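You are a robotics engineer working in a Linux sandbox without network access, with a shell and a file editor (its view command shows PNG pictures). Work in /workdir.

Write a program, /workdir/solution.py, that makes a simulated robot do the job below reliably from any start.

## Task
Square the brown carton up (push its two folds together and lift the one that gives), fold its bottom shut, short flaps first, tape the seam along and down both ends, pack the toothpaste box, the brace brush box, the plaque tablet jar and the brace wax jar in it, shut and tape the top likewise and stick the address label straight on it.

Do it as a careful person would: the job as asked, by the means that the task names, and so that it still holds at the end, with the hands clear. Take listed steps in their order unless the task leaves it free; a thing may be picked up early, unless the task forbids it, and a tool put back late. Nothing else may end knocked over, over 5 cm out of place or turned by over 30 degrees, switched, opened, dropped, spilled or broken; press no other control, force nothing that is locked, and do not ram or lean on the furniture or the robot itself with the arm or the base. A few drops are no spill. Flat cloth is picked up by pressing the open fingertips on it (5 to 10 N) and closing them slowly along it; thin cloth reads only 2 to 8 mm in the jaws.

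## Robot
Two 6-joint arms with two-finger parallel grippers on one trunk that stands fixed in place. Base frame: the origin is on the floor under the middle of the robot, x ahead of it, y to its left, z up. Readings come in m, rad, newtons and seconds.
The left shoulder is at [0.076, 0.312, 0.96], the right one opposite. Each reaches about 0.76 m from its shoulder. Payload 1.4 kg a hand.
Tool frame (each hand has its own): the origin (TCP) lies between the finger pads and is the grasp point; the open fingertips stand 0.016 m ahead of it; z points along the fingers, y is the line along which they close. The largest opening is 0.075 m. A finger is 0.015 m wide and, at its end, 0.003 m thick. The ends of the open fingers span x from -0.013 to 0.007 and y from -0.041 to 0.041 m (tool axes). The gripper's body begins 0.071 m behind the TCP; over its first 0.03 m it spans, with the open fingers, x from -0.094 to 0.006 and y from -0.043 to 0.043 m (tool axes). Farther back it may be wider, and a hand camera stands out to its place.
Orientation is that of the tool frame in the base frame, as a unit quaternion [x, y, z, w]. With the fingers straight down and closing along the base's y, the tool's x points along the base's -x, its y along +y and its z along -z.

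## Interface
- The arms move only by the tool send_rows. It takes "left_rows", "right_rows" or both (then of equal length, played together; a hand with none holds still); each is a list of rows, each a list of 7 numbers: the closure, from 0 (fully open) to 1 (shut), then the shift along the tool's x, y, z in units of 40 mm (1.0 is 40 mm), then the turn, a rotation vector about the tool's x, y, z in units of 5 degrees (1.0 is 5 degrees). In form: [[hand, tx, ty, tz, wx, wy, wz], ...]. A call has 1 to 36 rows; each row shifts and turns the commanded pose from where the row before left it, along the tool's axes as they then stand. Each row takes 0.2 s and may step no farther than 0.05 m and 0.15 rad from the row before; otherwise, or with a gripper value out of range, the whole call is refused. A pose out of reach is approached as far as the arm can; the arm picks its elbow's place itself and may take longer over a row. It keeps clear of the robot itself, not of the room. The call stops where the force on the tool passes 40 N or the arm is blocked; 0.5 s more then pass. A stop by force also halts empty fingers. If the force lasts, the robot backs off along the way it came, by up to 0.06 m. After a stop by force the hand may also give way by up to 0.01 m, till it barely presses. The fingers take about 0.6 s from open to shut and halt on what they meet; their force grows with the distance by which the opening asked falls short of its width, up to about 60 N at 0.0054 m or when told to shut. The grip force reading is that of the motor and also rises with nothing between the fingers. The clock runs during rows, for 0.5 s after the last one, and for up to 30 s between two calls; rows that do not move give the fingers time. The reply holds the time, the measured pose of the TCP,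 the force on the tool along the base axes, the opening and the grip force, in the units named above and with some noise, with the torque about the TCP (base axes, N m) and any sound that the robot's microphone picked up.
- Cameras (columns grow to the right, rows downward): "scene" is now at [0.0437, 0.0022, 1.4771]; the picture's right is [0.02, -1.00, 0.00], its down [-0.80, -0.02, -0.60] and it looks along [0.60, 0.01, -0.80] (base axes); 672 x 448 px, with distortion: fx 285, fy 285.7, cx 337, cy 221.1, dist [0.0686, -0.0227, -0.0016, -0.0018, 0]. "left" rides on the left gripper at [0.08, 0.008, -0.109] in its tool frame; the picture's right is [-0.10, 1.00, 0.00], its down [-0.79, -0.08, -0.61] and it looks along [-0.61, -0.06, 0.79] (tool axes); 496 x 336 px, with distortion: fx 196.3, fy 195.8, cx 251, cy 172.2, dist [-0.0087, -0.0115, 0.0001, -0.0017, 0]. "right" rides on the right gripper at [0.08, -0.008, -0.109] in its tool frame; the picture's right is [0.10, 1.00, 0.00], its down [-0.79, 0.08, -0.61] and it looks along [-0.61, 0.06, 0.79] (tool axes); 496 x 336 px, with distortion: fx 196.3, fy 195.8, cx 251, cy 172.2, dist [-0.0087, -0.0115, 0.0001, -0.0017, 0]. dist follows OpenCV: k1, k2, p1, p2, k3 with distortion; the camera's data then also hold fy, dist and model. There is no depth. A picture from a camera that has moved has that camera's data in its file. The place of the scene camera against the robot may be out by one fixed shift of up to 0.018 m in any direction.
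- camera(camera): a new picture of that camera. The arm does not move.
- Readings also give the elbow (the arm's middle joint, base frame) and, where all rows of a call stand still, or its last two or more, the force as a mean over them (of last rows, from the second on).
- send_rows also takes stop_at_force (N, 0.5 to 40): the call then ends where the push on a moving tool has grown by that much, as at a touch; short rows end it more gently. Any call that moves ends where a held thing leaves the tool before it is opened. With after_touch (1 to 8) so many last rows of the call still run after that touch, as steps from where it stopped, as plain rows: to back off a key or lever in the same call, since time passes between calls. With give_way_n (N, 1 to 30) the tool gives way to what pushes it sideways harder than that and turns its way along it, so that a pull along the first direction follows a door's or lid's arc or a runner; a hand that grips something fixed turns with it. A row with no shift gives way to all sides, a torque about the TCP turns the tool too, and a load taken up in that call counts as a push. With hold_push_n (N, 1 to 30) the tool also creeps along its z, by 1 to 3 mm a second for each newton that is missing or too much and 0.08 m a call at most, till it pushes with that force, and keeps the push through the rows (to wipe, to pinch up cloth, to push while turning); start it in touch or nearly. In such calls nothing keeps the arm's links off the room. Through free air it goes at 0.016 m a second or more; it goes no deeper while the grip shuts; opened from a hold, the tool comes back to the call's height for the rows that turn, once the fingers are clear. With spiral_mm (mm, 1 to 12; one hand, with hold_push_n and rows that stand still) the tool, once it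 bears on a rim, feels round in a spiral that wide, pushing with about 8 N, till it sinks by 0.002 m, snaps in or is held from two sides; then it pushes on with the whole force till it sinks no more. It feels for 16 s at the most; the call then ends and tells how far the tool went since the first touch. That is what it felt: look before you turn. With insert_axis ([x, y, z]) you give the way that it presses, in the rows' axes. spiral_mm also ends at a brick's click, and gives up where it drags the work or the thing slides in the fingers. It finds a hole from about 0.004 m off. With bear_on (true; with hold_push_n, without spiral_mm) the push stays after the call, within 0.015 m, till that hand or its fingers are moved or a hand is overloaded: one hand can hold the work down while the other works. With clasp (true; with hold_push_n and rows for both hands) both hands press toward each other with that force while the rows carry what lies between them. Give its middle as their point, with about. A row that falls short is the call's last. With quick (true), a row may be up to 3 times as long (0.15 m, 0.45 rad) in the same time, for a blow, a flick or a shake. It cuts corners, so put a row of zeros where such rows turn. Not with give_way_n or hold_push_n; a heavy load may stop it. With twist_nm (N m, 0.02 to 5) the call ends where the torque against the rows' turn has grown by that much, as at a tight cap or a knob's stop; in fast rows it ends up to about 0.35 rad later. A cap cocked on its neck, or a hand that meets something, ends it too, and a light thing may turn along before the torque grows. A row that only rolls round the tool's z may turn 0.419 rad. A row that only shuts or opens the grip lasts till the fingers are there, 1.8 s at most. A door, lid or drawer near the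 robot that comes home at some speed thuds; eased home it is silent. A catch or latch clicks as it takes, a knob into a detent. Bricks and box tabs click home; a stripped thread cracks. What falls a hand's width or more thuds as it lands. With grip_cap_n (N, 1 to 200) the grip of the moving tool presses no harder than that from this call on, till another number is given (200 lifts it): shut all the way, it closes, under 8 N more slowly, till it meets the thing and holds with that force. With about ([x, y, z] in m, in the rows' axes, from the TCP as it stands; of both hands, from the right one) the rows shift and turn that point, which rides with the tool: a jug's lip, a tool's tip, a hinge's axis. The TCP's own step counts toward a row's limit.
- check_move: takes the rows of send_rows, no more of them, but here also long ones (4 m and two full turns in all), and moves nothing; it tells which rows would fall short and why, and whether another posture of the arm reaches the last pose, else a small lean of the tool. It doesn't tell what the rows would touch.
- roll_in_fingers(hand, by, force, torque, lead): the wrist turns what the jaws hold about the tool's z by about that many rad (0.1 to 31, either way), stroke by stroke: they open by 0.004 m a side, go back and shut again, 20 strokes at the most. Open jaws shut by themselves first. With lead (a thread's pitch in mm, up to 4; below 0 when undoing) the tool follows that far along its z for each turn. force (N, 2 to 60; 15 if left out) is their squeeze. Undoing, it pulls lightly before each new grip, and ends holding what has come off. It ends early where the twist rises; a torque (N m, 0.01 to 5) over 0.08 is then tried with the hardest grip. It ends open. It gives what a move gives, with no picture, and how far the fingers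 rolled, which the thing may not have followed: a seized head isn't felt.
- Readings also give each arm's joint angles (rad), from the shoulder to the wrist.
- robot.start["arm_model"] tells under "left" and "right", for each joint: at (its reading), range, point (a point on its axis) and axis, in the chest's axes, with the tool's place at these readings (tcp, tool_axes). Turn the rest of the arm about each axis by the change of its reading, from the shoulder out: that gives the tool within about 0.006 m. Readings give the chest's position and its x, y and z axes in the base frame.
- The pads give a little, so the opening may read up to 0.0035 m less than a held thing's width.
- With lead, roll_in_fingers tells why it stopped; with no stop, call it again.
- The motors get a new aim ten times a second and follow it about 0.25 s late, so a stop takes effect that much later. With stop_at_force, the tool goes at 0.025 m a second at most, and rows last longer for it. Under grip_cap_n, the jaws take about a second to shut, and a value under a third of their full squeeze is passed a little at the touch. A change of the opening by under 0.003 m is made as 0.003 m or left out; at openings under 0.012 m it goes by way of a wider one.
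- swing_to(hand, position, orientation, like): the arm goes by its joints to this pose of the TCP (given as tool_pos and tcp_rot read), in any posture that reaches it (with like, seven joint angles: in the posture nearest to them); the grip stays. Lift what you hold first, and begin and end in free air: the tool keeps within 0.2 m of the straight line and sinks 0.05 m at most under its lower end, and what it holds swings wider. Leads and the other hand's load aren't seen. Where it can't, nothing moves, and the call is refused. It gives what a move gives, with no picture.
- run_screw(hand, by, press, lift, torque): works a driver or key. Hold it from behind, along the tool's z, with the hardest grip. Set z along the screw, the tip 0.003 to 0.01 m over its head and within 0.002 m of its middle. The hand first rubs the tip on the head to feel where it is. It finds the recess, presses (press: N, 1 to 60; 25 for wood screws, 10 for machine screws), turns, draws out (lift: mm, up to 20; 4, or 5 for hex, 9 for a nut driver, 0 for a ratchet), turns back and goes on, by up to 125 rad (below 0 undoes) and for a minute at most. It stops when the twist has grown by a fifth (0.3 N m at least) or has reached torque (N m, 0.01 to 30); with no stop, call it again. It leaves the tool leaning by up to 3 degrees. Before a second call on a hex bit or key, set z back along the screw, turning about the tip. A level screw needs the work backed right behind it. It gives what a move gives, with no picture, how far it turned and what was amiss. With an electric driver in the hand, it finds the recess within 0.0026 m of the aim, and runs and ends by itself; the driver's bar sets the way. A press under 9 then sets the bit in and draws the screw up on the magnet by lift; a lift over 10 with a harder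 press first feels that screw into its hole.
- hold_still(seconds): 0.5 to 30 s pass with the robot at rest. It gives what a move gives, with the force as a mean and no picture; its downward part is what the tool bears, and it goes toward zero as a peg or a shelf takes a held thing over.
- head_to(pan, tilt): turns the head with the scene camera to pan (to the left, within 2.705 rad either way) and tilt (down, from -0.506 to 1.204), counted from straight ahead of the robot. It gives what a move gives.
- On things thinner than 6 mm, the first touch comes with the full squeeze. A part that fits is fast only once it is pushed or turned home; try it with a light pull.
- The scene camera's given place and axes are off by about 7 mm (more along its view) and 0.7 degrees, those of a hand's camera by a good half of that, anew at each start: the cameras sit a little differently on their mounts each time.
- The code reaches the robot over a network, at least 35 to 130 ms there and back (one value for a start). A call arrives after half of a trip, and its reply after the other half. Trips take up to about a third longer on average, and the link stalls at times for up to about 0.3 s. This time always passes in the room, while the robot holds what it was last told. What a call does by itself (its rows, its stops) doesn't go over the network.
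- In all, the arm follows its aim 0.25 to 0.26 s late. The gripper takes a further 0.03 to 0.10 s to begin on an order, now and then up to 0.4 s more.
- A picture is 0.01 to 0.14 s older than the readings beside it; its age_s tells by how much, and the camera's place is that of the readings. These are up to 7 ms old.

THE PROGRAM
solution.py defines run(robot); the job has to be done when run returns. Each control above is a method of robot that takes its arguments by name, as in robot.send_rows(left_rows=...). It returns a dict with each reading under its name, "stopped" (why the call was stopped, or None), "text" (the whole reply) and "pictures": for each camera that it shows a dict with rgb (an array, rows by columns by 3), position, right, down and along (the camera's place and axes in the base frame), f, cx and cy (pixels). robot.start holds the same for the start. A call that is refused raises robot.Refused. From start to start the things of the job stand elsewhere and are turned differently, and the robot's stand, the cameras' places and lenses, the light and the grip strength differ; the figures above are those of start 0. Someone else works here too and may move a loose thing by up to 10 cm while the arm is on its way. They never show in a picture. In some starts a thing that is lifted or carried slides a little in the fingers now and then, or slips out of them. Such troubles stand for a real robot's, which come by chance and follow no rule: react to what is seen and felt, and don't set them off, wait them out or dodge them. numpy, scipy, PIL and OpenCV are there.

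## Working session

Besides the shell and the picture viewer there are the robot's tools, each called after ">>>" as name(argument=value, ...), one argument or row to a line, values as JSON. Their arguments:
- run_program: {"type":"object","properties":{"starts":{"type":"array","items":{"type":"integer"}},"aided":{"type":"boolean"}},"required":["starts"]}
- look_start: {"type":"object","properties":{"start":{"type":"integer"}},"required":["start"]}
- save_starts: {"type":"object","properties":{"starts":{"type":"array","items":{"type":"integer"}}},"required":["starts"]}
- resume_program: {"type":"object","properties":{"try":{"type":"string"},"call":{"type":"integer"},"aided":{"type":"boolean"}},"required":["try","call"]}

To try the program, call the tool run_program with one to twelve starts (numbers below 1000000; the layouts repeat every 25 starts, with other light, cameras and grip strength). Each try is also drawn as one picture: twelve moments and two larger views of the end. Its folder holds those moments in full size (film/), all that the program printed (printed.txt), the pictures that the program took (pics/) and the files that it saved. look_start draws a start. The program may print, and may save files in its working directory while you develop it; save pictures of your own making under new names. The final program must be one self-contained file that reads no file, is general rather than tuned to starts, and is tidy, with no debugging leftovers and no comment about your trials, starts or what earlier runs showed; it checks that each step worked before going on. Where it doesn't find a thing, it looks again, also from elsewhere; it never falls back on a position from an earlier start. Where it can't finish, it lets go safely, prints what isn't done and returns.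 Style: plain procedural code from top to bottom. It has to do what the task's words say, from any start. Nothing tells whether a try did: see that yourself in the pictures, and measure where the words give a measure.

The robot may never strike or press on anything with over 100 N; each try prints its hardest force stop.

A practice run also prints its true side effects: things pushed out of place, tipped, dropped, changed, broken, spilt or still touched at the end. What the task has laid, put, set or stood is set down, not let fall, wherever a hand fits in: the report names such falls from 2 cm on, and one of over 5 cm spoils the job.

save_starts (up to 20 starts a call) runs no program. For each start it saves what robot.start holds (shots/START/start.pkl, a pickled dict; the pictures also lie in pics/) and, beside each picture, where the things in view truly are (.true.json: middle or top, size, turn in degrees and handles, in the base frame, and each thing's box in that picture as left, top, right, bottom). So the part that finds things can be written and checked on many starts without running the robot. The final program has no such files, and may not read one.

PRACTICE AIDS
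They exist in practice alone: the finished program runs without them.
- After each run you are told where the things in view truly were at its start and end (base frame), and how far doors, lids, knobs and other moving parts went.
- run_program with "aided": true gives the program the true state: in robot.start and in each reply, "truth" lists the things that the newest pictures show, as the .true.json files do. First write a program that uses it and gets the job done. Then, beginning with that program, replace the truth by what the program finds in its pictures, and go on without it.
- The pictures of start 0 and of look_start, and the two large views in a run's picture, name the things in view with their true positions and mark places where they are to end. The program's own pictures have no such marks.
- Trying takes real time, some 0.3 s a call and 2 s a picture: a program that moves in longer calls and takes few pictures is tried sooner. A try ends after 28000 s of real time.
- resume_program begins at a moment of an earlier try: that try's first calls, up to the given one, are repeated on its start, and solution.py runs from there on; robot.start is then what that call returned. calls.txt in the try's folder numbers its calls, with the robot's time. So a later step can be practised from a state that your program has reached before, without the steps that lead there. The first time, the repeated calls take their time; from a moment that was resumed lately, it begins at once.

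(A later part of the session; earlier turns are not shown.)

```bash
cd /workdir && sed -n 481,940p dev/job.py
```

```text
    misses = 0
    for _ in range(12):
        gun = S.gun = find_gun()
        parked = size(gun.c - S.parking.c) < 0.05 and abs(wrap(gun.yaw - S.parking.yaw)) < 25
        free = leeway(gun)[2] > -0.045 and hub(gun)[1] < S.box.c[1] - 0.15
        ways = [way for way in list(GRASPS)[:3] if free and fits(way)]; say("  ways", parked, ways)
        if parked and gun.side > 0:
            return
        if parked and gun.side < 0:
            turn_gun_over()
        elif ways and gun.side and misses < 2:
            try:
                move_gun(ways[0], S.parking)
            except Trouble as trouble:
                misses += 1; say("MISHAP", trouble, frames(trouble))
                let_go()
        else:
            misses = 0
            (draw_gun if gun.side else topple_gun)()
            find_carton(S.box, reach=0.08)
    raise Trouble("the tape gun cannot be fetched")


def put_gun_back():
    park_gun()
    move_gun("plain", S.home)
    gun = find_gun()
    require(size(gun.c - S.home.c) < 0.035 and abs(wrap(gun.yaw - S.home.yaw)) < 20, "the tape gun is not back in its place")


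# ---------------------------------------------------------------- squaring the carton up

def slide(points, goals, turns, force):
    """Press both shut hands on the carton at two points and slide them to two goals."""
    swing(**{s: at(s, points[s] + 0.09 * Z, turns[s], gap=0) for s in SIDES})
    go(**{s: at(s, points[s] + 0.02 * Z, turns[s]) for s in SIDES})
    go(**{s: [at(s, points[s] - 0.002 * Z, turns[s]), at(s, points[s], turns[s], -force * Z)] for s in SIDES}, step=0.005)
    lag = {s: np.zeros(3) for s in SIDES}
    for share in (0.34, 0.67, 1, 1, 1):
        wanted = goals(share)
        go(**{s: at(s, wanted[s] + lag[s], turns[s], -force * Z) for s in SIDES}, step=0.01)
        errors = {s: (wanted[s] - tips(s)) * V(1, 1, 0) for s in SIDES}
        lag = {s: lag[s] + 0.8 * errors[s] for s in SIDES}
        if share == 1 and max(map(size, errors.values())) < 0.004:
            break
    go(**{s: at(s, tips(s), turns[s], -force / 2 * Z) for s in SIDES}, step=0.012)
    go(**{s: at(s, tips(s) + 0.06 * Z, turns[s]) for s in SIDES}, step=0.02)


def drag(box, c, yaw, spots, turns, force):
    """Slide the carton to a place and yaw by pressing on two spots of it."""
    def goals(share):
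        moved = carton(box.c + share * (c - box.c), box.yaw + share * (yaw - box.yaw), box.skew)
        return {s: within(moved, *spots[s]) for s in SIDES}
    slide(goals(0), goals, turns, force)
    box.c, box.yaw = on_table(c), yaw


def make_room():
    """Bring the gun and the flat carton apart, so that a hand fits at each fold."""
    S.gun = find_gun()
    behind = S.spot[0] + 0.13 - hub(S.gun)[0]
    beside = S.gun.c[1] + 0.066 * abs(sin(S.gun.yaw)) - (S.spot[1] - 0.335)
    if behind > 0.012 or beside > 0.008:
        move_gun("plain", SimpleNamespace(c=on_table(V(S.gun.c[0] + max(behind, 0), min(S.gun.c[1], S.spot[1] - 0.335))), yaw=0, side=1))
    for _ in range(3):
        box = find_carton(S.box, skew=0.2, flaps=0.3)
        if size(box.c - S.spot) < 0.015 and abs(box.yaw) < 6:
            return
        drag(box, S.spot, 0, {"left": (0, 0.04, 0.01), "right": (0, -0.17, 0.012)},
             {"left": lean(-45, 15), "right": lean(20, 15)}, 4)
    box = find_carton(S.box, skew=0.2, flaps=0.3)
    require(size(box.c - S.spot) < 0.03 and abs(box.yaw) < 12, "the flat carton does not slide")


# Angle of the lifted wall, push toward the left fold, push down, and the hand's tilt.
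RAISING = ((26, 14, 0, 19.5), (32, 11, 0, 19.5), (45, 8, 0, 19.5), (58, 6, 0, 23), (70, 5, 0, 27), (80, 4.5, 0, 31),
           (90, 4.5, 3, 31), (97, 4.5, 9, 31))
OVERBENDING = ((105, 3, 8.5, 31), (115, 1, 7.5, 31), (125, 0, 6.5, 31), (133, 0, 6, 31), (139, 0, 6, 31))


def square_up():
    """The left hand stops the left fold. The right one pushes the right fold toward it, lifts it and overbends it."""
    if S.box.skew > 165:
        make_room()
    box, opened = S.box, 180 - S.box.skew
    G, x = rz(box.yaw), -0.035
    RL, RR = G @ lean(-90, 26, -90), G @ lean(90, 19.5, 90)
    start = V(x, -0.242, 0)

    def stop(push, down=18):
        return at("left", within(box, x, 0.111, 0.002), RL, G @ V(0, -push, -down))

    def arc(angle, push, down=0, tilt=19.5, clear=0.0):
        risen = V(0, WIDTH * (1 - cos(angle)), WIDTH * sin(angle) - 0.005)
        force = push * unit(V(0, WIDTH + LENGTH, 0) - risen) - down * Z
        return at("right", within(box, *(start + risen + V(0, -clear, clear))), G @ lean(90, tilt, 90), G @ force, 0.015)

    def fold():
        return relative(box, tips("right")) - start

    swing(left=at("left", within(box, x, 0.114, 0.07), RL, gap=0), right=arc(opened, 0, clear=0.06), wait=1)
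    require(glance("left") and size(S.box.c - box.c) < 0.012, "the carton has moved")
    go(left=at("left", within(box, x, 0.112, 0.018), RL), right=arc(opened, 0, clear=0.022), step=0.02)
    go(left=[at("left", within(box, x, 0.111, 0.002), RL, 4 * RL[:, 2]), stop(0)], step=0.005)
    if opened < 15:
        go(right=at("right", within(box, x, -0.266, 0.002), RR, 3 * RR[:, 2]), step=0.005)
        start[2] = relative(box, tips("right"))[2]; tr("table", mm(relative(box, tips("left"))), mm(relative(box, tips("right"))))
        go(right=at("right", within(box, x, -0.238, start[2] - 0.002), RR, G @ V(0, 3, -3)), step=0.005)
        start[1] = relative(box, tips("left"))[1] - 0.353
        go(left=stop(4), right=arc(2, 7, 2), step=0.005)
        start[1] += fold()[1]; tr("2", mm(relative(box, tips("left"))), mm(relative(box, tips("right"))))
        go(left=stop(5), right=arc(8, 7), step=0.005)
        go(left=stop(12), right=arc(10, 18), step=0.01, turn=2.3); tr("10", mm(fold()))
        require(fold()[1] < 0.025, "the finger slipped off the carton's fold")
        go(right=arc(20, 17), step=0.006, turn=2.3); tr("20", mm(fold()))
        require(fold()[1] < 0.035, "the finger slipped off the carton's fold")
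    go(left=[stop(7)] * 3 + [stop(4, 14)], right=[arc(*stage) for stage in RAISING if stage[0] > opened], step=0.01, turn=2.3); tr("97", mm(fold()))
    go(left=[at("left", within(box, x, 0.135, 0.04), RL), at("left", within(box, x, 0.25, 0.12), RL),
             at("left", within(box, x, 0.33, 0.2), G @ lean(-90, 10, -90))], step=0.03); tr("free", mm(fold()))
    go(right=[arc(*stage) for stage in OVERBENDING], step=0.01); tr("139", mm(fold()))
    bent = 180 - np.degrees(np.arcsin(min((fold()[2] + 0.005) / WIDTH, 1)))
    slid = fold()[1] - WIDTH * (1 - cos(bent))
    start[1] += slid
    go(right=[arc(angle, 0, 1, 31) for angle in (130, 120, 110, 100)] + [arc(95, 0, 0, 35, clear=0.04)], step=0.015)
    box = recheck(variant(c=within(box, 0, slid + 0.005, 0), skew=max(235 - bent, 99)), skew=6); say("  felt", round(bent), mm(slid))
    require(box.skew < 106, "the carton did not stay square")


def pinching(slant, pitch):
    """Jaws that close across a level flap from the front left, then pitched down toward the far side."""
    return rot(Y, pitch) @ lean(-slant, 90, 90)


def stand_up():
    """Pinch the uppermost near flap of the lying carton and swing the carton onto its far end."""
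    if not S.box.lying:
        return
    box, yaw, lower = S.box, 10, S.box.lower
    G, spot = rz(box.yaw), V(-0.095, 0.01, 0)
    roof, R = carton_quads(box)[0].mean(0), rz(box.yaw) @ pinching(47, 30)
    middle, goal = roof - 0.0718 * Z, S.stand
    foot = HINGE[0] + (BOARD if lower else FLAP[0])

    def swung(share, clear=0.012, over=0):
        c, B = middle + share * (goal - middle), rz(box.yaw + share * (yaw - box.yaw))
        c[2] = TABLE + foot * sin(90 * share) + 0.0735 * cos(90 * share) + clear
        return at("left", c + B @ rot(Y, 90 * share) @ (spot + 0.0718 * Z), B @ pinching(47, max(30, 90 * share + over)))

    swing(left=at("left", roof + G @ (spot + V(-0.05, 0.02, 0.06)), R, gap=0.056), wait=1)
    require(glance("left") and size(S.box.c - box.c) < 0.012, "the carton has moved")
    go(left=[at("left", roof + G @ (spot + shift), R) for shift in (V(-0.04, 0.015, -0.008), V(0, 0, -0.008))], step=0.015)
    go(left=at("left", roof + G @ (spot + V(0.004, 0, 0.012)), R, gap=0.015), step=0.005)
    grip("left", 0, cap=20, thing="carton"); tr("pinched", opening("left"))
    go(left=[swung(share) for share in (0.1, 0.2, 0.33, 0.5)] + [swung(share, 0.02, 8) for share in (0.65, 0.8, 1)], step=0.015, turn=5.7); tr("hang")
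    go(left=swung(1, -0.002), step=0.005, turn=2.3); tr("down")
    grip("left", 0.05)
    p, R = aim("left")
    go(left=(p - 0.07 * R[:, 2], R), step=0.02)
    recheck(carton(goal, yaw, box.skew + 4 * (not lower), lower=lower), reach=0.06, skew=4)


def variant(**changes):
    return SimpleNamespace(**{**vars(S.box), **changes})


def best_angle(views, box, flap):
    """The carton with one flap at whichever of its usual angles fits all the views best."""
    def merit(rival):
        expect(rival, place=0.005, yaw=2, skew=1, flaps=5)
        return sum(sight(view, shape_of(rival)).score for view in views)

    angles = [box.upper[flap]] + [angle for angle in (0, 27, 52, 88) if abs(angle - box.upper[flap]) > 12]
    return max((changed(box, np.r_[np.zeros(4), (angle - box.upper[flap]) * np.eye(4)[flap]]) for angle in angles), key=merit)


def recheck(guess, *doubtful, reach=0.05, **doubts):
    """Find the opened carton in the scene picture, look at it from both hands, and read the doubtful flaps' angles."""
    box = find_carton(guess, reach=reach, **doubts)
    views = [S.view]
    for side, s in MIRROR.items():
        swing(**{side: facing(within(box, 0, 0, 0.12), lean(50 * s, 25), 0.33)}, wait=1)
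        views.append(look(side))
    rest()
    if doubtful:
        for flap in doubtful:
            box = best_angle(views, box, flap)
        expect(box, flaps=5)
    require(all(glance(view.name, view) for view in views[not doubtful:]), "the carton has moved")
    return S.box


# ---------------------------------------------------------------- folding the flaps

FAR, LEFT, NEAR, RIGHT = range(4)
LEVER = 0.054


def crease(box, flap):
    """The middle of a flap's crease, on the inner face, and the directions out of the carton and along the crease."""
    a, b = carton_quads(box)[3 * flap + 1, :2]
    out = np.cross(unit(b - a), Z)
    return (a + b) / 2 - out * BOARD / 2, out, unit(b - a)


def leading(R, out, angle, gap):
    """From between the fingertips to the edge that touches a flap at this angle: the outer pad's, if the jaws are open."""
    x, y, _ = np.clip(5 * (out * cos(angle) + Z * sin(angle)) @ R, -1, 1)
    return R @ V(-0.0015 - 0.0065 * x, np.sign(out @ R[:, 1]) * gap / 2 if gap else -0.003 * y, 0)


def on_flap(side, flap, R, angle, reach, push=0.0, clear=0.0, inward=0.0, lift=0.0, gap=0.0, lead=0.0):
    """Fingertips on a flap's outer face, this far from the crease, pushing across it and level inward, and leading it by an angle.

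    Short flaps are pushed toward the long diagonal, which squares a skewed carton instead of collapsing it.
    """
    c, out, along = crease(S.box, flap)
    c = c + flap % 2 * np.interp(S.box.skew, [90, 97, 100, 120], [0, 0.008, 0.022, 0.028]) * along
    normal, radial = out * cos(angle + lead) + Z * sin(angle + lead), Z * cos(angle + lead) - out * sin(angle + lead)
    point = c + reach * radial + (BOARD + clear) * normal - leading(R, out, angle, gap) + lift * Z
    line = unit((S.box.c - c) * V(1, 1, 0))
    return at(side, point, R, (push * cos(angle) + inward) * line - push * sin(angle) * Z, gap)


def felt(side, flap, near):
    """The angle of the flap that this hand's tips lie on, and how far from the crease they lie."""
    c, out, _ = crease(S.box, flap)
    d = tips(side) + leading(pose(side)[1], out, near, S.gap[side]) - c
    d = V(d[2], -d @ out)
    return wrap(heading(d) - 80) + 80 + np.degrees(np.arcsin(min(BOARD / size(d), 1))), size(d)


def toward(flap, tilt, roll=0):
    """A hand that leans in over a flap from outside."""
    return lean(S.box.yaw + 90 * flap + 180, tilt, roll)


def break_crease(side, flap, R, gap, push, brace):
    """Bend a fresh crease with a pad, pushing harder as long as it resists. brace(force) is the other hand's way point."""
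    other, angle, reach, most = SIDES[side == "left"], max(S.box.upper[flap], 0), LEVER, push + 6
    go(**{side: on_flap(side, flap, R, angle, reach, gap=gap), other: brace(0)}, step=0.005)
    for _ in range(10):
        force = push * np.interp(angle, [25, 55], [1, 0.7])
        go(**{side: on_flap(side, flap, R, angle, reach, force, gap=gap, lead=12), other: brace(force * cos(angle + 18))}, step=0.005)
        before, (angle, lever) = angle, felt(side, flap, angle); tr(f"bend {flap} {force:.1f} {angle:.0f}:{lever*1000:.0f}", mm(relative(S.box, tips(side))), mm(relative(S.box, tips(other))))
        require(0.033 < lever < 0.074, "the finger slipped on a flap")
        if angle > 58:
            return
        reach = np.clip(reach + 0.6 * (LEVER - lever), LEVER - 0.008, LEVER + 0.012)
        if angle < before + 8:
            push = min(push + 1.5, most)
    require(angle > 45, "a flap does not fold")


def break_short_creases():
    """Bend one short flap after the other with the pads of open jaws, while the other hand backs the carton."""
    flaps, G = {"left": LEFT, "right": RIGHT}, rz(S.box.yaw)
    turns = {s: G @ rot(Y, -25) @ G.T @ toward(flaps[s], 12, 90 * MIRROR[s]) for s in SIDES}

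    def astride(side, angle, reach, **how):
        return on_flap(side, flaps[side], turns[side], angle, reach, gap=0.055, **how)

    left, right = S.box.upper[[LEFT, RIGHT]]
    if min(left, right) > 17:
        return
    swing(**{s: astride(s, 0, 0.057, clear=0.02, lift=0.05) for s in SIDES})
    if right < 17:
        go(right=astride("right", 0, 0.057, clear=0.018), left=astride("left", 0, 0.026, clear=0.018), step=0.02)
        break_crease("right", RIGHT, turns["right"], 0.055, 6, lambda force: astride("left", 0, 0.026, inward=force))
        go(right=[astride("right", 50, 0.055), astride("right", 35, 0.05, clear=0.004)],
           left=[astride("left", 0, 0.026), astride("left", 0, 0.035, clear=0.01)], step=0.01)
    go(right=astride("right", 35, 0.024, clear=0.006), left=astride("left", 0, 0.057, clear=0.01), step=0.01)
    break_crease("left", LEFT, turns["left"], 0.055, 6, lambda force: astride("right", 35, 0.024, inward=force))
    go(left=[astride("left", 45, 0.055), astride("left", 30, 0.057, clear=0.01), astride("left", 30, 0.057, clear=0.01, lift=0.05)],
       right=[astride("right", 35, 0.024), astride("right", 30, 0.04, clear=0.01), astride("right", 30, 0.057, clear=0.01, lift=0.05)], step=0.012); tr("broken")
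    box = recheck(variant(upper=V(0, 28, 0, 26), skew=min(S.box.skew, 95)), LEFT, RIGHT, flaps=(3, 8, 3, 8))
    require(min(box.upper[[LEFT, RIGHT]]) > 15, "the short flaps do not bend")


def fold_short_flaps():
    """Overbend both short flaps together so that they rest level."""
    flaps = {"left": LEFT, "right": RIGHT}

    def way(side, angle, **how):
        tilt = np.interp(angle, [55, 90, 115, 135, 150, 168], [50, 40, 35, 28, 21, 15])
        return on_flap(side, flaps[side], toward(flaps[side], tilt), angle, 0.048, **how)

    break_short_creases(); mark("broken")
    swing(**{s: way(s, 28, clear=0.02, lift=0.05) for s in SIDES})
    go(**{s: way(s, 28, clear=0.015) for s in SIDES}, step=0.02)
    go(**{s: [way(s, 35)] + [way(s, angle, push=3) for angle in (55, 70, 85, 100, 120)] for s in SIDES}, step=0.006); tr("120", [round(felt(s, flaps[s], 120)[0]) for s in SIDES])
    go(**{s: [way(s, 135, push=4), way(s, 150, push=5), way(s, 168, push=6)] for s in SIDES}, step=0.004); tr("168", [round(felt(s, flaps[s], 160)[0]) for s in SIDES])
    go(**{s: [way(s, angle) for angle in (155, 140, 120, 100, 80)] + [way(s, 70, clear=0.015, lift=0.07)] for s in SIDES}, step=0.01)
    box = recheck(variant(upper=V(0, 87, 0, 87), skew=93), LEFT, RIGHT, flaps=(4, 8, 4, 8))
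    require(min(box.upper[[LEFT, RIGHT]]) > 80, "the short flaps do not stay down")


def turn_carton():
    """Carry the standing carton by its near flap to where it is taped."""
    box, c, yaw = S.box, S.bench.c, S.bench.yaw

    def way(share, lift=0.0, gap=None):
        moved = changed(box, np.r_[share * (c - box.c)[:2], share * (yaw - box.yaw), np.zeros(5)])
        middle, out, along = crease(moved, NEAR)
        return at("left", middle + out * BOARD / 2 - 0.01 * along + (0.042 + lift) * Z, rz(moved.yaw) @ pinching(45, 90), gap=gap)

    swing(left=way(0, 0.07, 0.05), wait=1)
    require(glance("left") and size(S.box.c - box.c) < 0.012, "the carton has moved")
    go(left=way(0), step=0.015)
    grip("left", 0.015)
    grip("left", 0, cap=25, thing="carton")
    go(left=[way(share, 0.003) for share in (0.25, 0.5, 0.75, 1)], step=0.012, turn=4)
    go(left=way(1, -0.001), step=0.005)
    grip("left", 0.045, wait=3)
    go(left=way(1, 0.07), step=0.02)
    box = recheck(variant(c=c, yaw=yaw))
    require(size(box.c - c) < 0.025 and abs(box.yaw - yaw) < 8, "the carton did not come along")


def along_seam(tilt):
    """The left hand leaning in over the carton's left end, with its jaws across the seam."""
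    return lean(S.box.yaw - 90, tilt)


def over_far_flap(outward):
    """The left hand along the far flap, leaning away from the right one."""
    return rot(rz(S.box.yaw) @ Y, outward) @ along_seam(30)


def fold_near_flap():
    """The right hand folds the near flap while the shut left one backs the carton low on the far flap."""
    R = toward(NEAR, 28, -90)

    def near(angle, reach, **how):
        return on_flap("right", NEAR, R, angle, reach, gap=0.035, **how)

    def back(**how):
        return on_flap("left", FAR, over_far_flap(33), 0, 0.026, **how)

    if S.box.upper[NEAR] > 38:
        return
    swing(left=back(clear=0.025, lift=0.08), right=near(0, LEVER, clear=0.018, lift=0.05))
    go(left=back(clear=0.018), right=near(0, LEVER, clear=0.015), step=0.02)
    break_crease("right", NEAR, R, 0.035, 8, lambda force: back(inward=force))
    go(right=[near(78, 0.05, push=6), near(90, 0.046, push=10)], left=[back(), back(clear=0.01)], step=0.005); tr("near down", np.round(felt("right", NEAR, 90), 3))
    go(right=[near(70, 0.046, clear=0.005), near(50, 0.052, clear=0.01), near(50, 0.052, clear=0.02, lift=0.05)],
       left=[back(clear=0.02), back(clear=0.025, lift=0.08)], step=0.01)
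    box = recheck(variant(upper=V(0, 88, 52, 88)), NEAR, flaps=(4, 3, 8, 3))
    require(box.upper[NEAR] > 38, "the near flap does not stay folded")


def fold_far_flap():
    """The right hand's open jaws hold the near flap, the short flaps and the carton down; the left hand folds the far flap."""
    R = toward(NEAR, 35, -90)

    def far(angle, reach, **how):
        return on_flap("left", FAR, over_far_flap(12), angle, reach, gap=0.04, **how)

    def hold(lift=0.0, away=0.0, down=0.0, inward=0.0):
        c, out, _ = crease(S.box, NEAR)
        point = c + (0.01 + away - 0.025 * cos(35)) * out + (0.004 + lift - 0.025 * sin(35)) * Z
        return at("right", point, R, -inward * out - down * Z, gap=0.05)

    if S.box.upper[FAR] > 38:
        return
    swing(left=far(0, 0.057, clear=0.018, lift=0.05), right=hold(0.09, 0.013))
    go(left=far(0, 0.057, clear=0.015), right=hold(0.05, 0.008), step=0.02)
    go(right=[hold(0.02, 0.007, 3), hold(0.003, 0.003, 10), hold(down=14)], step=0.005); tr("cradle", mm(relative(S.box, tips("right"))))
    require(tips("right")[2] < crease(S.box, NEAR)[0][2], "the near flap does not go down")
    break_crease("left", FAR, over_far_flap(12), 0.04, 8, lambda force: hold(down=14, inward=max(force - 4, 0)))
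    go(left=[far(78, 0.048, push=6), far(90, 0.042, push=11)], right=hold(down=12), step=0.005); tr("far down", np.round(felt("left", FAR, 90), 3))
    go(left=[far(70, 0.04, clear=0.005), far(50, 0.05, clear=0.01), far(50, 0.05, clear=0.02, lift=0.05)],
       right=[hold(0.01, 0, 5), hold(0.04, 0.008), hold(0.09, 0.023)], step=0.01)
    box = recheck(variant(upper=V(50, 88, 52, 88)), FAR, flaps=(10, 3, 6, 3))
    require(min(box.upper[[FAR, NEAR]]) > 35, "the long flaps do not stay folded")


# ---------------------------------------------------------------- taping

END, TAIL = LENGTH / 2 + BOARD + 0.012, (0.043, 0.048)


def on_top(v, u, height=0.0):
    """A point over the shut long flaps."""
    return within(S.box, v, u, crease(S.box, FAR)[0][2] - TABLE + BOARD + height)


def rolling(u, height, pitch, along=0.0, down=0.0, v=0.0):
    """The upright gun with its roller's axle at this place by the seam and its handle pitched forward."""
    G = rz(S.box.yaw)
    axes = G @ rot(X, -pitch) @ np.array([[0, 0, -1], [0, -1, 0], [-1, 0, 0]])
    return holding(on_top(v, u, height), axes, G @ V(0, along, -down))


def aside():
    """The upright gun beside the carton: higher than its top, and low over the table, where it is turned over."""
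    return [rolling(-0.16, height, 0, v=-0.11) for height in (0.04, TABLE + 0.06 - on_top(0, 0)[2])]


def straddle(height, down=0.0, back=0.0):
    """The left hand's open jaws on both long flaps, pushing down and back toward the right end."""
    return at("left", on_top(0, 0.065, height), along_seam(35), rz(S.box.yaw) @ V(0, -back, -down), 0.07)


def steady(height, down=0.0, v=0.05):
    """The shut left hand on the far flap, out of the gun's way."""
    return at("left", on_top(v, 0.02, height), lean(-82, 60, -30), -down * Z, 0)


def rips():
    """How often the tape has been heard to come off its roll, as it does while it is being laid."""
    return S.heard.count("rip")


def seat_gun():
    """Learn from the outlines of its red hub and handle how the gun sits between the pads. Tells whether they were seen."""
    def project(t):
        return pixels(view, p + (marks - t[:3]) @ lean(t[4], t[3], 180) @ R.T).T[::-1]

    def misfit(t):
        rows, columns = project(t)
        return np.r_[map_coordinates(depth, (rows, columns), order=1, mode="nearest") * np.clip(rows / 4 - 1, 0, 1), t[1] / 0.002, t[4] / 2]

    def share(result):
        shown = project(result.x)[0] > 8
        return (abs(result.fun[:-2][shown]) < 1.5).sum() / max(shown.sum(), 20)

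    view, (p, R) = look("right"), pose("right")
    red = cv2.medianBlur(coloured(view, "red").astype(np.uint8), 5)
    depth = cv2.GaussianBlur(cv2.distanceTransform(red, cv2.DIST_L2, 5) - cv2.distanceTransform(1 - red, cv2.DIST_L2, 5), (0, 0), 1)
    marks = np.array([V(0.1233 + 0.0334 * cos(a), 0.0244 + 0.0334 * sin(a), 0.0292) for a in range(80, 281, 8)]
                     + [V(0.0693, y, 0.0156) for y in np.linspace(-0.005, 0.004, 8)]
                     + [V(x, y, 0.0136) for x in (0.061, 0.064) for y in (-0.0097, 0.0097)])
    best = max((least_squares(misfit, V(x, 0, z, tilt, 0), x_scale=V(1, 1, 1, 1000, 1000), loss="soft_l1")
                for x in (0.03, 0.047) for z in (-0.002, 0.014) for tilt in (10, 30)), key=lambda result: share(result) - result.cost / 100)
    offset, tilt = best.x[:3] * V(1, 0, 1), best.x[3]; say("  seat", mm(best.x[:3] - GRASPS["reversed"][0]), round(tilt - 20, 1), round(best.x[4], 1), round(share(best), 2), round(best.cost, 1), mm((ROLLER - offset) @ rot(Y, 20 - tilt) - ROLLER + GRASPS['reversed'][0]))
    roller = lean(0, tilt, 180).T @ (ROLLER - offset)
    if share(best) > 0.8 and size(roller - S.pivot["right"]) > 0.005:
        S.grasp, S.pivot["right"] = (offset, lean(0, tilt, 180)), roller
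    return share(best) > 0.8


def shut_long_flaps():
    """Bring the upright gun before the right end, then press both long flaps down with the left hand."""
    swing(right=aside()[1])
    require(seat_gun(), "the tape gun has slid in the fingers")
    go(right=[rolling(-0.16, -TAIL[0], 0, v=-0.04), rolling(-END - 0.02, -TAIL[0], -8)], step=0.03)
    swing(left=straddle(0.1), wait=1)
    require(glance("left") or S.box.upper.min() > 80, "the carton has moved")
    require(seat_gun(), "the tape gun has slid in the fingers")
    go(left=straddle(0.04), right=rolling(-END - 0.02, -TAIL[0], -8), step=0.015)
    go(left=[straddle(0.025, 2), straddle(0.012, 8), straddle(0, 16)], step=0.005); tr("straddle", mm(relative(S.box, tips("left") - on_top(0, 0) + S.box.c)))


def tape_first_end(push):
    """Roll up the right end, hop over its edge and roll on to the middle. Tells whether the tape came along."""
    seat_gun()
    go(right=[rolling(-END + 0.003, -TAIL[0], -8), rolling(-END, -TAIL[0], -8, push)], left=[straddle(0, 16), straddle(0, 16, push - 3)], step=0.004); tr("press", *where())
    go(right=[rolling(-END, -0.02, -8, push, -0.5), rolling(-END, -0.012, -8, push - 1)], step=0.004); tr("up", *where())
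    before = rips()
```

```bash
cd /workdir && sed -n 941,1440p dev/job.py
```

```text
    go(right=[rolling(-END - 0.003, -0.011, -8), rolling(-END - 0.003, 0.006, -5), rolling(-END + 0.006, 0.02, -3)], left=straddle(0, 16), step=0.005)
    for u in (-0.089, -0.076):
        seat_gun()
        go(right=[rolling(u, 0.02, 0), rolling(u, 0.008, 0), rolling(u, 0.01, 0, 0, push)], step=0.004); tr("land", *where())
        if held_gun()[0][2] > on_top(0, 0)[2] - 0.003:
            break
        go(right=[rolling(-END - 0.003, 0.006, -5), rolling(-END + 0.006, 0.025, -3)], step=0.005)
    go(right=rolling(-0.015, 0.01, 0, 0.5, push), step=0.006); tr("mid", *where())
    if rips() > before + 1:
        return True
    go(right=[rolling(-0.015, 0.03, 0), rolling(-END - 0.015, 0.03, -5), rolling(-END - 0.015, -TAIL[0], -8)], step=0.012)


def tape_seam(push):
    """Roll on from the middle while the gun pitches forward. Tells whether the tape came along."""
    seat_gun()
    before = rips()
    go(right=[rolling(-0.015, 0.01, 0, 0, push), rolling(0.03, 0.01, 15, 0, push), rolling(0.08, 0.01, 45, 0, push)], step=0.006, turn=3); tr("late", *where())
    if rips() > before + 3:
        return True
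    go(right=[rolling(0.08, 0.03, 45), rolling(-0.015, 0.03, 0)], step=0.012)
    go(right=rolling(-0.015, 0.01, 0), step=0.004)


def tape_second_end(push):
    """Roll to the edge, hop over it and roll down the left end. Tells whether the tape came along."""
    seat_gun()
    go(right=rolling(0.098, 0.01, 52, 0.3, push), step=0.004); tr("end", *where())
    top, before = (held_gun()[0] - on_top(0, 0))[2] - 0.012, rips()
    go(right=[rolling(0.1, top + 0.014, 52), rolling(END + 0.006, top + 0.008, 52), rolling(END + 0.006, top - 0.009, 52)], step=0.004); tr("edge", *where())
    seat_gun()
    go(right=[rolling(END, top - 0.009, 52, -1), rolling(END, top - 0.011, 52, 2 - push), rolling(END, top - 0.014, 52, -push, 0.5),
              rolling(END, -TAIL[1], 52, -push, 0.5)], step=0.004); tr("down", *where())
    if rips() > before:
        return True
    go(right=[rolling(END + 0.012, -TAIL[1], 52), rolling(END + 0.012, 0.03, 52), rolling(0.075, 0.03, 52)], step=0.012)
    go(right=[rolling(0.075, 0.01, 52), rolling(0.075, 0.01, 52, 0, push)], step=0.004)


def cut_tape():
    """Pitch the gun back till its blade cuts the tape, and take both hands off."""
    for pitch in (42, 32, 22):
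        before = len(S.heard)
        go(right=rolling(END + 0.0004 * (45 - pitch), 0.002 - TAIL[1], pitch, -3), step=0.004, turn=2); tr("cut", pitch, *where())
        if S.heard[before:][-1:] == ["snap"]:
            break
    go(right=[rolling(END + 0.012, 0.002 - TAIL[1], pitch), rolling(END + 0.025, 0.002 - TAIL[1], 40)], step=0.01); tr("off", *where())
    go(left=[steady(0.003, 6), steady(0.008), steady(0.06, v=0.09)], step=0.008)
    rest("left")
    go(right=[rolling(END + 0.03, 0.05, 30), rolling(0, 0.05, 10), *aside()], step=0.03)
    seat_gun()


def check_tape():
    """Look at the seam from the head and at each end from a hand. Tells whether there is tape on all three."""
    find_carton(variant(upper=np.full(4, 90.0)), reach=0.04, flaps=1)
    seam = np.array([on_top(v, u) for v in (-0.008, 0.008) for u in np.linspace(-0.09, 0.09, 19)])
    shares = [coloured(S.view, "orange", seam).mean()]
    for side, R in (("left", along_seam(25)), ("right", lean(80, 45, -30))):
        end = -MIRROR[side] * (LENGTH / 2 + BOARD)
        swing(**{side: facing(on_top(0, end, -0.02), R, 0.26)}, wait=1)
        view = look(side)
        there = glance(side, view)
        tail = np.array([on_top(v, end, -depth) for v in (-0.008, 0, 0.008) for depth in np.linspace(0.012, 0.03, 7)])
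        shares.append(coloured(develop(side, view.picture), "orange", tail).mean()); say("  tail", side, there, round(shares[-1], 2))
        rest(side)
    pass; say("  seam", shares[0])
    return shares[0] > 0.9


def tape():
    """One strip up the right end, along the seam and down the left end, while the left hand holds the carton."""
    park_gun()
    take_gun("reversed")
    lift_gun()
    roller = S.pivot["right"]
    require(seat_gun() and size(S.pivot["right"] - roller) < 0.012, "the tape gun has slid in the fingers")
    shut_long_flaps()
    S.heard, S.taped = [], True
    require(any(tape_first_end(push) for push in (7, 8.5, 10)), "the tape does not stick")
    go(left=[straddle(0.004, 8), straddle(0.008), straddle(0.05)], step=0.008)
    go(left=[at("left", on_top(0.08, 0.1, 0.06), along_seam(45), gap=0), steady(0.05, v=0.12)])
    require(any(tape_seam(push) for push in (7, 8.5)), "the tape does not stick")
    go(left=[steady(0.03), steady(0.01)], step=0.015)
    go(left=[steady(0), steady(0, 19)], step=0.005); tr("hold", mm(relative(S.box, tips("left") - on_top(0, 0) + S.box.c)))
    down = any(tape_second_end(push) for push in (7, 8.5))
    try:
        cut_tape()
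        lay_gun(S.parking)
    except Trouble:
        let_go(); say("MISHAP after the strip")
    require(check_tape() and down, "the tape does not hold")


# ---------------------------------------------------------------- turning the carton over

def bring_round(c, yaw):
    """Turn and slide the shut carton by two corners of its top."""
    for _ in range(4):
        box = S.box
        if size(box.c - c) < 0.015 and abs(box.yaw - yaw) < 5:
            return
        height = on_top(0, 0)[2] - TABLE
        drag(box, c, yaw, {"left": (0.045, 0.075, height), "right": (-0.045, -0.075, height)}, {"left": lean(-45, 30), "right": lean(40, 30)}, 3)
        find_carton(box, reach=0.06, turn=30, flaps=1)
    raise Trouble("the carton does not slide round")


def tumble():
    """Clasp the upturned carton by its ends, off its middle, so that it swings onto its far side when lifted."""
    if S.box.lower:
        return
    bring_round(S.bench.c, 0)
    box = S.box
    G, offset, start, end = rz(box.yaw), 0.042, 0.116, 0.1135

    def clasp(*stages):
        return {side: [at(side, within(box, v, -s * (LENGTH / 2 + BOARD + clear), height),
                          G @ rot(Y, roll) @ lean(72 * s, 83, 90 * s), s * force * G[:, 1], 0)
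                       for v, height, clear, force, roll in stages] for side, s in MIRROR.items()}

    swing(**clasp((-offset, 0.2, 0.05, 0, 0)))
    go(**clasp((-offset, start + 0.03, 0.03, 0, 0), (-offset, start, 0.02, 0, 0)), step=0.02)
    go(**clasp((-offset, start, -0.003, 0, 0), (-offset, start, 0, 7, 0)), step=0.004); tr("clasp", *[mm(relative(box, tips(s))) for s in SIDES])
    for ahead, height, roll in ((0.015, start + 0.025, 0), (0.025, 0.175, 10), (0.015, 0.185, 25), (0, 0.18, 30), (0, 0.14, 20), (0, end, 10)):
        go(**clasp((ahead - offset, height, 0, 7, roll)), step=0.006, turn=3); tr("tumble", *[mm(relative(box, tips(s))) for s in SIDES])
    go(**clasp((-offset, end, 0, 0, 10), (-offset, end, 0.025, 0, 10)), step=0.006)
    go(**clasp((-offset, 0.2, 0.06, 0, 0)))
    fallen = carton(within(box, 0.01 - offset, 0, 0), box.yaw, 180 - box.skew, lower=90, lying=True)
    box = find_carton(fallen, box, reach=0.08, skew=1)
    require(box.lying, "the carton did not swing over")


# ---------------------------------------------------------------- packing

def article(name, colour, sides, off_middle, dip, place, hand):
    """A thing to pack: how far off its middle it is gripped and how its free end dips, where the fingertips let go and how they point."""
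    return SimpleNamespace(name=name, colour=colour, sides=V(*sides), off_middle=off_middle, dip=dip, place=place, hand=hand)


# The boxes lie across the carton and the jars stand near its middle, where the short flaps swing clear of them.
ITEMS = (article("toothpaste box", "blue", (0.125, 0.036, 0.03), 0.038, 8, (-0.035, -0.016, 0.040), (0, 0)),
         article("brace brush box", "green", (0.09, 0.045, 0.022), 0.032, 22, (-0.037, -0.062, 0.046), (0, 16)),
         article("plaque tablet jar", "purple", (0.038, 0.038, 0.04), 0, 0, (0.013, 0.033, 0.042), (-90, 0)),
         article("brace wax jar", "orange", (0.042, 0.042, 0.032), 0, 0, (-0.038, 0.036, 0.038), (0, 0)))
SQUARE = np.array([(-0.5, -0.5), (0.5, -0.5), (0.5, 0.5), (-0.5, 0.5)])
DISC = np.array([(cos(a) / 2, sin(a) / 2) for a in range(0, 360, 20)])


def postures(item):
    """How an item may rest: its sides, its outline, the outline of its top's coloured part, and its yaw."""
    length, width, height = item.sides
    if item.off_middle:
        return ([(item.sides, SQUARE, SQUARE * (1, 0.58) + (0, 0.21), yaw) for yaw in range(0, 360, 3)]
                + [(V(length, height, width), SQUARE, SQUARE, yaw) for yaw in range(0, 180, 3)])
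    return [(item.sides, DISC, DISC, None)] + [(V(height, width, width), SQUARE, SQUARE, yaw) for yaw in range(0, 180, 10)]


def match_item(view, item, middle, sides, foot, top, yaw):
    """Colour on the item's top counts for a place, colour around its silhouette against it, print on its white strip for it."""
    half, height, G = int(sides[0] / 2 / CELL) + 14, 0.004 + sides[2], rz(yaw or 0)
    mask, origin = colour_map(view, item.colour, height, middle, half * CELL + 0.025)
    rim, face = (points * sides[:2] @ G[:2, :2].T for points in (foot, top))
    silhouette = np.r_[rim, rim + (view.p[:2] - middle - rim) * sides[2] / (view.p[2] - TABLE)]
    template = np.full((2 * half + 1,) * 2, -1, np.float32)
    for points, value in ((silhouette, 0), (rim, -1), (face, 1)):
        cv2.fillConvexPoly(template, cv2.convexHull(np.rint(16 * (points / CELL + half)).astype(np.int32)), value, shift=4)
    _, score, _, cell = cv2.minMaxLoc(cv2.matchTemplate(morphed(mask, cv2.MORPH_CLOSE, 0.006).astype(np.float32), template, cv2.TM_CCORR))
    c = on_table(origin + (V(*cell) + half) * CELL)
    score = score / (template > 0).sum() - 0.1 * (sides is not item.sides)
    if top is not foot:
        strip = c + height * Z + np.linspace(V(-0.45, -0.29, 0), V(0.45, -0.29, 0), 60) * sides @ G.T
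        score += min(sample(view, strip).mean(1).std(), 0.2) - 0.1
    return SimpleNamespace(c=c, yaw=yaw, sides=sides, score=score)


def see_item(view, item, near, reach):
    """The item, if it is to be seen outside the carton near this place."""
    mask, origin = colour_map(view, item.colour, item.sides[2], near, reach + item.sides[0])
    mask = morphed(morphed(mask, cv2.MORPH_CLOSE, 0.006), cv2.MORPH_OPEN, 0.007)
    stats, middles = cv2.connectedComponentsWithStats(morphed(mask, cv2.MORPH_CLOSE, 0.022))[2:]
    found = []
    for area, middle in zip(stats[1:, 4] * CELL ** 2 / item.sides[:2].prod(), middles[1:] * CELL + origin):
        point = on_table(middle, 0.03)
        free = outside(point, S.box) > 0.012 and not hidden(view.p, point[None], carton_quads(S.box))[0]
        if free and 0.25 < area < 3.5 and size(middle - near[:2]) < reach and middle[0] < S.tray.c[0] + 0.22:
            found += [match_item(view, item, middle, *posture) for posture in postures(item)]
    return max((match for match in found if match.score > 0.45), key=lambda match: match.score, default=None)


def eased(side, point, R, axis=None):
    """R, tilted away from the robot about an axis as little as lets the wrist reach the point."""
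    if axis is None:
        axis = rz(heading(point - V(0.06, -0.3 * MIRROR[side], 0))) @ Y
    return max((rot(axis, -tilt) @ R for tilt in range(0, 46, 3)), key=lambda Q: min(room(side, point - TIP * Q[:, 2], Q), 6))


BITE, OVER = 0.0105, 0.215


def approach(item, lying, before=None):
    """The azimuth of the hand that takes an item with most room to the carton and in the wrist, near to one chosen before."""
    def merit(azimuth):
        ends = lying.c + np.array([V(-0.12, 0, 0), V(0.1, 0, 0), V(0, 0.05, 0), V(0, -0.05, 0)]) @ rz(azimuth).T
        R = lean(azimuth, 0)
        wrist = room("left", lying.c + 0.04 * Z, eased("left", lying.c + 0.1 * Z, R) if item.off_middle else R)
        turn = 0.00005 * abs(wrap(azimuth + 90 * bool(item.off_middle))) if before is None else 0.0002 * abs(wrap(azimuth - before))
        return min(outside(ends, S.box).min(), 0.02) + 0.002 * min(wrist, 6 if item.off_middle else 10) - turn

    return max(range(-90, 91, 30) if lying.yaw is None else (lying.yaw, lying.yaw + 180), key=merit)


def locate(item):
    """Look for the item outside the carton: in the scene picture or else from over the tray, then from right above it."""
    rest()
    near, azimuth = see_item(look("scene"), item, S.tray.c - 0.05 * Y, 0.3), None
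    if not near:
        swing(left=facing(S.tray.c - 0.08 * X, lean(-20, 15), 0.36), wait=1)
        near = see_item(look("left"), item, S.tray.c - 0.05 * Y, 0.3)
    for _ in range(4):
        if near:
            azimuth = approach(item, near, azimuth)
            swing(left=facing(near.c + near.sides[2] * Z, eased("left", near.c + 0.1 * Z, lean(azimuth, 0)), 0.21), wait=1)
            before, near = near, see_item(look("left"), item, near.c, 0.15)
            if near and size(near.c - before.c) < 0.03:
                near.azimuth = approach(item, near, azimuth)
                return near


def pick(item, lying):
    """Take the item by its upper edge, a box near one end, and lift it above the flaps."""; say("  item", mm(lying.c), lying.yaw, round(lying.score, 2), mm(lying.sides))
    azimuth, (_, width, height) = lying.azimuth, lying.sides
    lying.bite = BITE if item.off_middle or lying.yaw is None else width / 2 + 0.004
    point = lying.c - (item.off_middle + 0.0015) * rz(azimuth)[:, 0] + (0.004 + height - lying.bite) * Z

    def over(lift):
        return at("left", point + lift * Z, eased("left", point + lift * Z, lean(azimuth, item.dip)))

    swing(left=(*over(0.05)[:2], min(width + 0.028, JAWS)))
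    go(left=[over(0.025), over(0)], step=0.01); tr("at", mm(tips("left") - point))
    grip("left", 0, cap=15, wait=8, thing="item")
    S.way_back = [over(TABLE + OVER - point[2]), over(0.03), over(0)]
    require(abs(opening("left") - width + 0.002) < 0.006, f"the {item.name} was missed"); tr("held", mm(opening("left")))
    go(left=over(0.02), step=0.008)
    go(left=[over(lift) for lift in np.linspace(0.06, TABLE + OVER - point[2], 4)], step=0.02)


def overhang(view, item, lying):
    """How much farther than intended the held box reaches out from the fingertips toward the camera."""
    reach, bottom = np.arange(0.05, 0, -0.001), lying.sides[2] - lying.bite
    points = np.stack(np.broadcast_arrays(reach[:, None], np.linspace(-0.01, 0.01, 7), bottom), -1)
    seen = coloured(view, item.colour, tips("left") + points @ (pose("left")[1] @ rot(Y, item.dip)).T)
    return reach[(seen.mean(1) > 0.3).argmax()] - (item.sides[0] / 2 - item.off_middle - 0.0015)


def put_in(item, lying):
    """Carry the held item over the flaps, lower it as deep as the hand goes and let it go."""
    def way(height, shift=0.0):
        point, (azimuth, roll) = within(S.box, item.place[0] + shift, item.place[1], height), item.hand
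        return at("left", point, eased("left", point, lean(S.box.yaw + azimuth, 0) @ rot(X, roll * min(1, (OVER - height) / 0.06))))

    halfway = between(aim("left"), way(OVER), 0.5, TIP * Z)
    go(left=[(halfway[0] + 0.005 * Z, halfway[1]), way(OVER)], step=0.025, turn=5, wait=1)
    view = look("left")
    require(glance("left", view), "the carton has moved")
    shift = np.clip(overhang(view, item, lying), -0.015, 0.008) if item.off_middle else 0; say("  shift", mm(shift))
    heights = np.linspace(OVER, item.place[2], 7)
    go(left=[way(height, shift) for height in heights], step=0.01, turn=4); tr("low", mm(relative(S.box, tips("left"))), mm(opening("left")))
    require(opening("left") > lying.sides[1] - 0.008, f"the {item.name} has slipped out")
    grip("left", opening("left") + 0.012)
    go(left=[way(height, shift) for height in heights[::-1]], step=0.02)


def packed(item):
    """Look down into the carton for the item's colour."""
    point = within(S.box, -0.01, 0.035, OVER + 0.015)
    swing(left=at("left", point, eased("left", point, lean(S.box.yaw - 90, 0)), gap=JAWS), wait=2)
    floor = np.array([within(S.box, v, u, 0.035) for v in np.arange(-0.066, 0.067, 0.003) for u in np.arange(-0.096, 0.097, 0.003)])
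    area = coloured(look("left"), item.colour, floor).sum() * 0.003 ** 2; say("  area", round(area / item.sides[:2].prod(), 2))
    return area > 0.2 * item.sides[:2].prod()


def pack(item):
    lying = locate(item)
    if lying:
        pick(item, lying)
        put_in(item, lying)
    require(packed(item), f"the {item.name} is not in the carton")


# ---------------------------------------------------------------- the label

LABEL, PINCH = V(0.102, 0.066), 0.036


def see_label(view, height, near, reach, yaw=0, colour="white"):
    """The place and yaw at which the label's outline has most of the paper's colour inside it and least around it."""
    mask, origin = colour_map(view, colour, height, near, reach + 48 * CELL)
    mask = cv2.GaussianBlur(morphed(mask, cv2.MORPH_CLOSE, 0.008).astype(np.float32), (0, 0), 1.2)
    grid, found = np.stack(np.meshgrid(*[np.arange(-48, 49) * CELL] * 2), -1), []
    for turn in np.arange(yaw - 40, yaw + 40, 1.0):
        beyond = (abs(grid @ rz(turn)[:2, :2]) - LABEL / 2).max(-1)
        inside = np.clip(0.5 - beyond / CELL, 0, 1)
        around = (1 - inside) * (beyond < 0.008)
        _, score, _, cell = cv2.minMaxLoc(cv2.matchTemplate(mask, (inside / inside.sum() - around / around.sum()).astype(np.float32), cv2.TM_CCORR))
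        found.append(SimpleNamespace(c=on_table(origin + (V(*cell) + 48) * CELL), yaw=turn, score=score))
    return max((label for label in found if label.score > 0.42), key=lambda label: label.score, default=None)


def pinch_at(point, yaw, pitch, gap=None, offset=np.zeros(3), twist=0):
    """Jaws across the label's end, which points along yaw and down by pitch, and sits in them with an offset and twist."""
    A = rz(yaw) @ rot(Y, pitch) @ rz(-twist)
    return at("right", point - A @ offset, A @ lean(-35, 90, 90), gap=gap)


def take_label():
    """Raise the end of the label that stands out of the feeder on the lower finger, pinch it there and lift it off."""
    near = S.feeder.c - 0.03 * X
    for _ in range(4):
        swing(right=facing(near + 0.075 * Z, lean(-20, 10), 0.2), wait=1)
        label = see_label(look("right"), 0.075, near, 0.14)
        if not label:
            rest()
            near = (see_label(look("scene"), 0.075, S.feeder.c, 0.2) or SimpleNamespace(c=near)).c
        elif size(label.c - near) > 0.03:
            near = label.c
        else:
            break
    require(label, "the label is not to be seen on its feeder"); say("  label", mm(label.c), round(label.yaw, 1))

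    def end(x, y, z, pitch, gap=None):
        return pinch_at(label.c + rz(label.yaw) @ V(x - PINCH, y, 0.075 + z), label.yaw, pitch, gap)

    swing(right=end(-0.03, 0.01, 0.05, 48, 0.05), wait=1)
    label = see_label(look("right"), 0.075, label.c, 0.015, label.yaw); say("  closer", label and (mm(label.c), label.yaw, round(label.score, 2)))
    require(label, "the label has moved")
    go(right=[end(-0.015, 0.005, 0.008, 48), end(0.002, 0, -0.002, 48)], step=0.01); tr("under", mm(tips("right") - label.c))
    go(right=[end(0.006, 0, 0.002, 48, 0.041), end(0.01, 0, 0.006, 48, 0.032)], step=0.003, wait=2); tr("touch", mm(tips("right") - label.c), mm(TRUTH.get("address label", {}).get("centre", 0)))
    go(right=[end(0.009, 0, 0.014, 48, 0.025), end(0.008, 0, 0.022, 48, 0.015)], step=0.004)
    grip("right", 0, cap=20, thing="label"); tr("pinched", opening("right"), mm(tips("right") - label.c), mm(TRUTH.get("address label", {}).get("centre", 0)))
    go(right=[end(-0.005, 0, 0.045, 55), end(-0.02, 0, 0.12, 55)], step=0.006)


def seen_from(view, point, A):
    """The view in a frame in which the plane through a point with the axes A is the table top, and the point its origin."""
    return SimpleNamespace(**{**vars(view), "p": (view.p - point) @ A + TABLE * Z, "R": A.T @ view.R})


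def stick_label():
    """Land the label's free end on the near flap and lower the rest. The left hand pins it while the right one pulls off."""
    def arc(angle, pitch, lift=-0.003, beyond=0.0, ahead=0.0):
        point = on_top(-0.03, ahead + LABEL[0] / 2 - (length + beyond) * cos(angle), (length + beyond) * sin(angle) + lift)
        return pinch_at(point, S.box.yaw + 90, pitch, offset=offset, twist=twist)

    def dab(u, height=0.0, down=0.0):
        return at("left", on_top(-0.03, u, height), along_seam(40), -down * Z, 0.03)

    if not S.held["right"]:
        take_label()
    length, offset, twist = LABEL[0] / 2 + PINCH, np.zeros(3), 0
    swing(left=facing(on_top(0, 0.05), along_seam(20), 0.28), wait=1)
    require(glance("left"), "the carton has moved")
    go(left=facing(on_top(-0.03, 0.09, 0.07), along_seam(20), 0.25))
    swing(right=arc(65, 62, 0.025, ahead=0.06), wait=3)
    A = rz(S.box.yaw + 90) @ rot(Y, 66)
    label = see_label(seen_from(look("left"), tips("right") + PINCH * A[:, 0], A), 0, np.zeros(3), 0.03, colour="pale")
    if not label:
        rest()
        S.held["right"] = None if see_label(look("scene"), 0.075, S.feeder.c, 0.1) else "label"
    require(label, "the label is not in the fingers"); say("  in hand", mm(label.c), round(label.yaw, 1))
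    length, offset, twist = length + label.c[0], (label.c[1] - (PINCH + label.c[0]) * sin(label.yaw)) * Y, label.yaw
    go(right=arc(65, 62, 0.02), step=0.012)
    go(right=[arc(65, 62, 0.012), arc(62, 60), arc(50, 55), arc(35, 50), arc(20, 45), arc(10, 42)], step=0.005); tr("laid", *lab())
    swing(left=dab(0.03, 0.05))
    go(left=[dab(0.012, 0.015), dab(0.008, -0.001), dab(0.008, 0, 11)], step=0.005); tr("pinned", *lab())
    grip("right", 0.015)
    go(right=arc(6, 42, 0, 0.038), step=0.005); tr("pulled", *lab())
    go(right=arc(25, 50, 0, 0.06), step=0.01)
    rest("right")
    go(left=[dab(0.008, 0, 4), dab(0.008, 0.012)], step=0.006)
    for u in (-0.04, -0.014, 0.038):
        go(left=[dab(u, 0.012), dab(u, -0.001), dab(u, 0, 5), dab(u, 0.012)], step=0.006)
    rest()


def check_label():
    swing(left=facing(on_top(0, 0.04), along_seam(15), 0.27), wait=1)
    view = look("left")
    glance("left", view)
    label = see_label(view, on_top(0, 0)[2] - TABLE, on_top(-0.03, 0), 0.05, S.box.yaw + 90, "pale"); say("  on top", label and (mm(relative(S.box, label.c)), round(label.yaw - S.box.yaw - 90, 1)))
    require(label and abs(label.yaw - S.box.yaw - 90) < 8, "the label does not lie straight on the carton")
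    rest()


# ---------------------------------------------------------------- the job

def let_go():
    """Draw the hands out of the work. The gun and an item go back to where they were taken; the label stays in the fingers."""
    for side in SIDES:
        (p, R), thing = pose(side), S.held[side]
        with suppress(Trouble):
            if thing == "gun" and opening(side) > 0.015:
                go(right=(p + 0.08 * Z, R), step=0.02)
                if held_gun()[1][2, 2] < 0.8:
                    go(right=aside(), step=0.03)
                lay_gun(S.gun)
            elif thing == "item" and opening(side) > 0.015:
                go(left=[(V(p[0], p[1], max(p[2], TABLE + OVER + TIP)), R)] * (p[2] > TABLE + 0.1 or outside(p, S.box) == 0) + S.way_back[:-1], step=0.025)
                go(left=S.way_back[-1], step=0.008)
        with suppress(Trouble):
            S.pivot[side] = TIP * Z
            if S.held[side] not in (None, "label"):
                grip(side, min(opening(side) + 0.025, JAWS))
            p, R = pose(side)
            if size(p - REST[side][0]) > 0.03:
                go(**{side: (p - 0.05 * R[:, 2], R)}, step=0.02)
        with suppress(Trouble):
            rest(side)


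def attempt(step, *states, flaps=()):
    """Do a step. After a mishap, find the carton again and start over. It may have got into other states, or had flaps bent."""
    for tries_left in (3, 2, 1, 0):
        try:
            return step()
        except Trouble as trouble:
            pass; say("MISHAP", trouble, frames(trouble)); tr("then")
            if not tries_left:
                raise
        let_go()
        with suppress(Trouble):
            if find_carton(S.box, *[variant(**state) for state in states]).skew < 165:
                recheck(S.box, *flaps, flaps=8, skew=4); mark("again")


def shut_and_tape():
    attempt(fold_short_flaps, {"upper": V(0, 88, 0, 88)}, flaps=(LEFT, RIGHT)); mark("short")
    attempt(turn_carton, {"yaw": 35}, {"yaw": S.bench.yaw}); mark("turn")
    attempt(fold_near_flap, flaps=(NEAR,)); mark("near")
    attempt(fold_far_flap, flaps=(FAR,)); mark("far")
    attempt(tape, {"upper": V(50, 90, 50, 90)}, {"upper": V(90, 90, 90, 90)}); mark("tape")


def run(robot):
    begin(robot)
    undone = ["squaring the carton up", "shutting and taping its bottom", "packing it", "shutting and taping its top", "labelling it"]
    try:
        rest()
        S.robot.head_to(pan=0.0, tilt=1.05)
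        attempt(calibrate)
        attempt(survey)
        plan(); mark("cal")
        attempt(square_up, *[{"skew": skew} for skew in (178, 150, 125, 100)]); mark("square")
        undone.pop(0)
        attempt(stand_up, {"lying": False, "c": S.stand, "yaw": 10}); mark("stand")
        shut_and_tape()
        undone.pop(0)
        attempt(park_gun)
        attempt(tumble, *[{"lying": lying, "lower": 90, "upper": np.zeros(4)} for lying in (True, False)]); S.round = 1; mark("tumble")
        attempt(stand_up, {"lying": False, "c": S.stand, "yaw": 10}); mark("stand")
        for item in ITEMS:
            attempt(lambda: pack(item)); mark(item.name)
        undone.pop(0)
        attempt(lambda: recheck(S.box)); mark("filled")
        shut_and_tape()
        undone.pop(0)
        try:
            attempt(put_gun_back); mark("gun")
        except Trouble as trouble:
            let_go()
            print(f"The tape gun is not put back, because {trouble}."); say("GAVE UP the gun", trouble)
        attempt(stick_label); tr("label", *lab())
        attempt(check_label)
        print("The carton is packed, taped and labelled.")
    except Trouble as trouble:
        let_go()
        print(f"Stopped because {trouble}. Not done: {', '.join(undone)}."); say("GAVE UP", trouble)
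```

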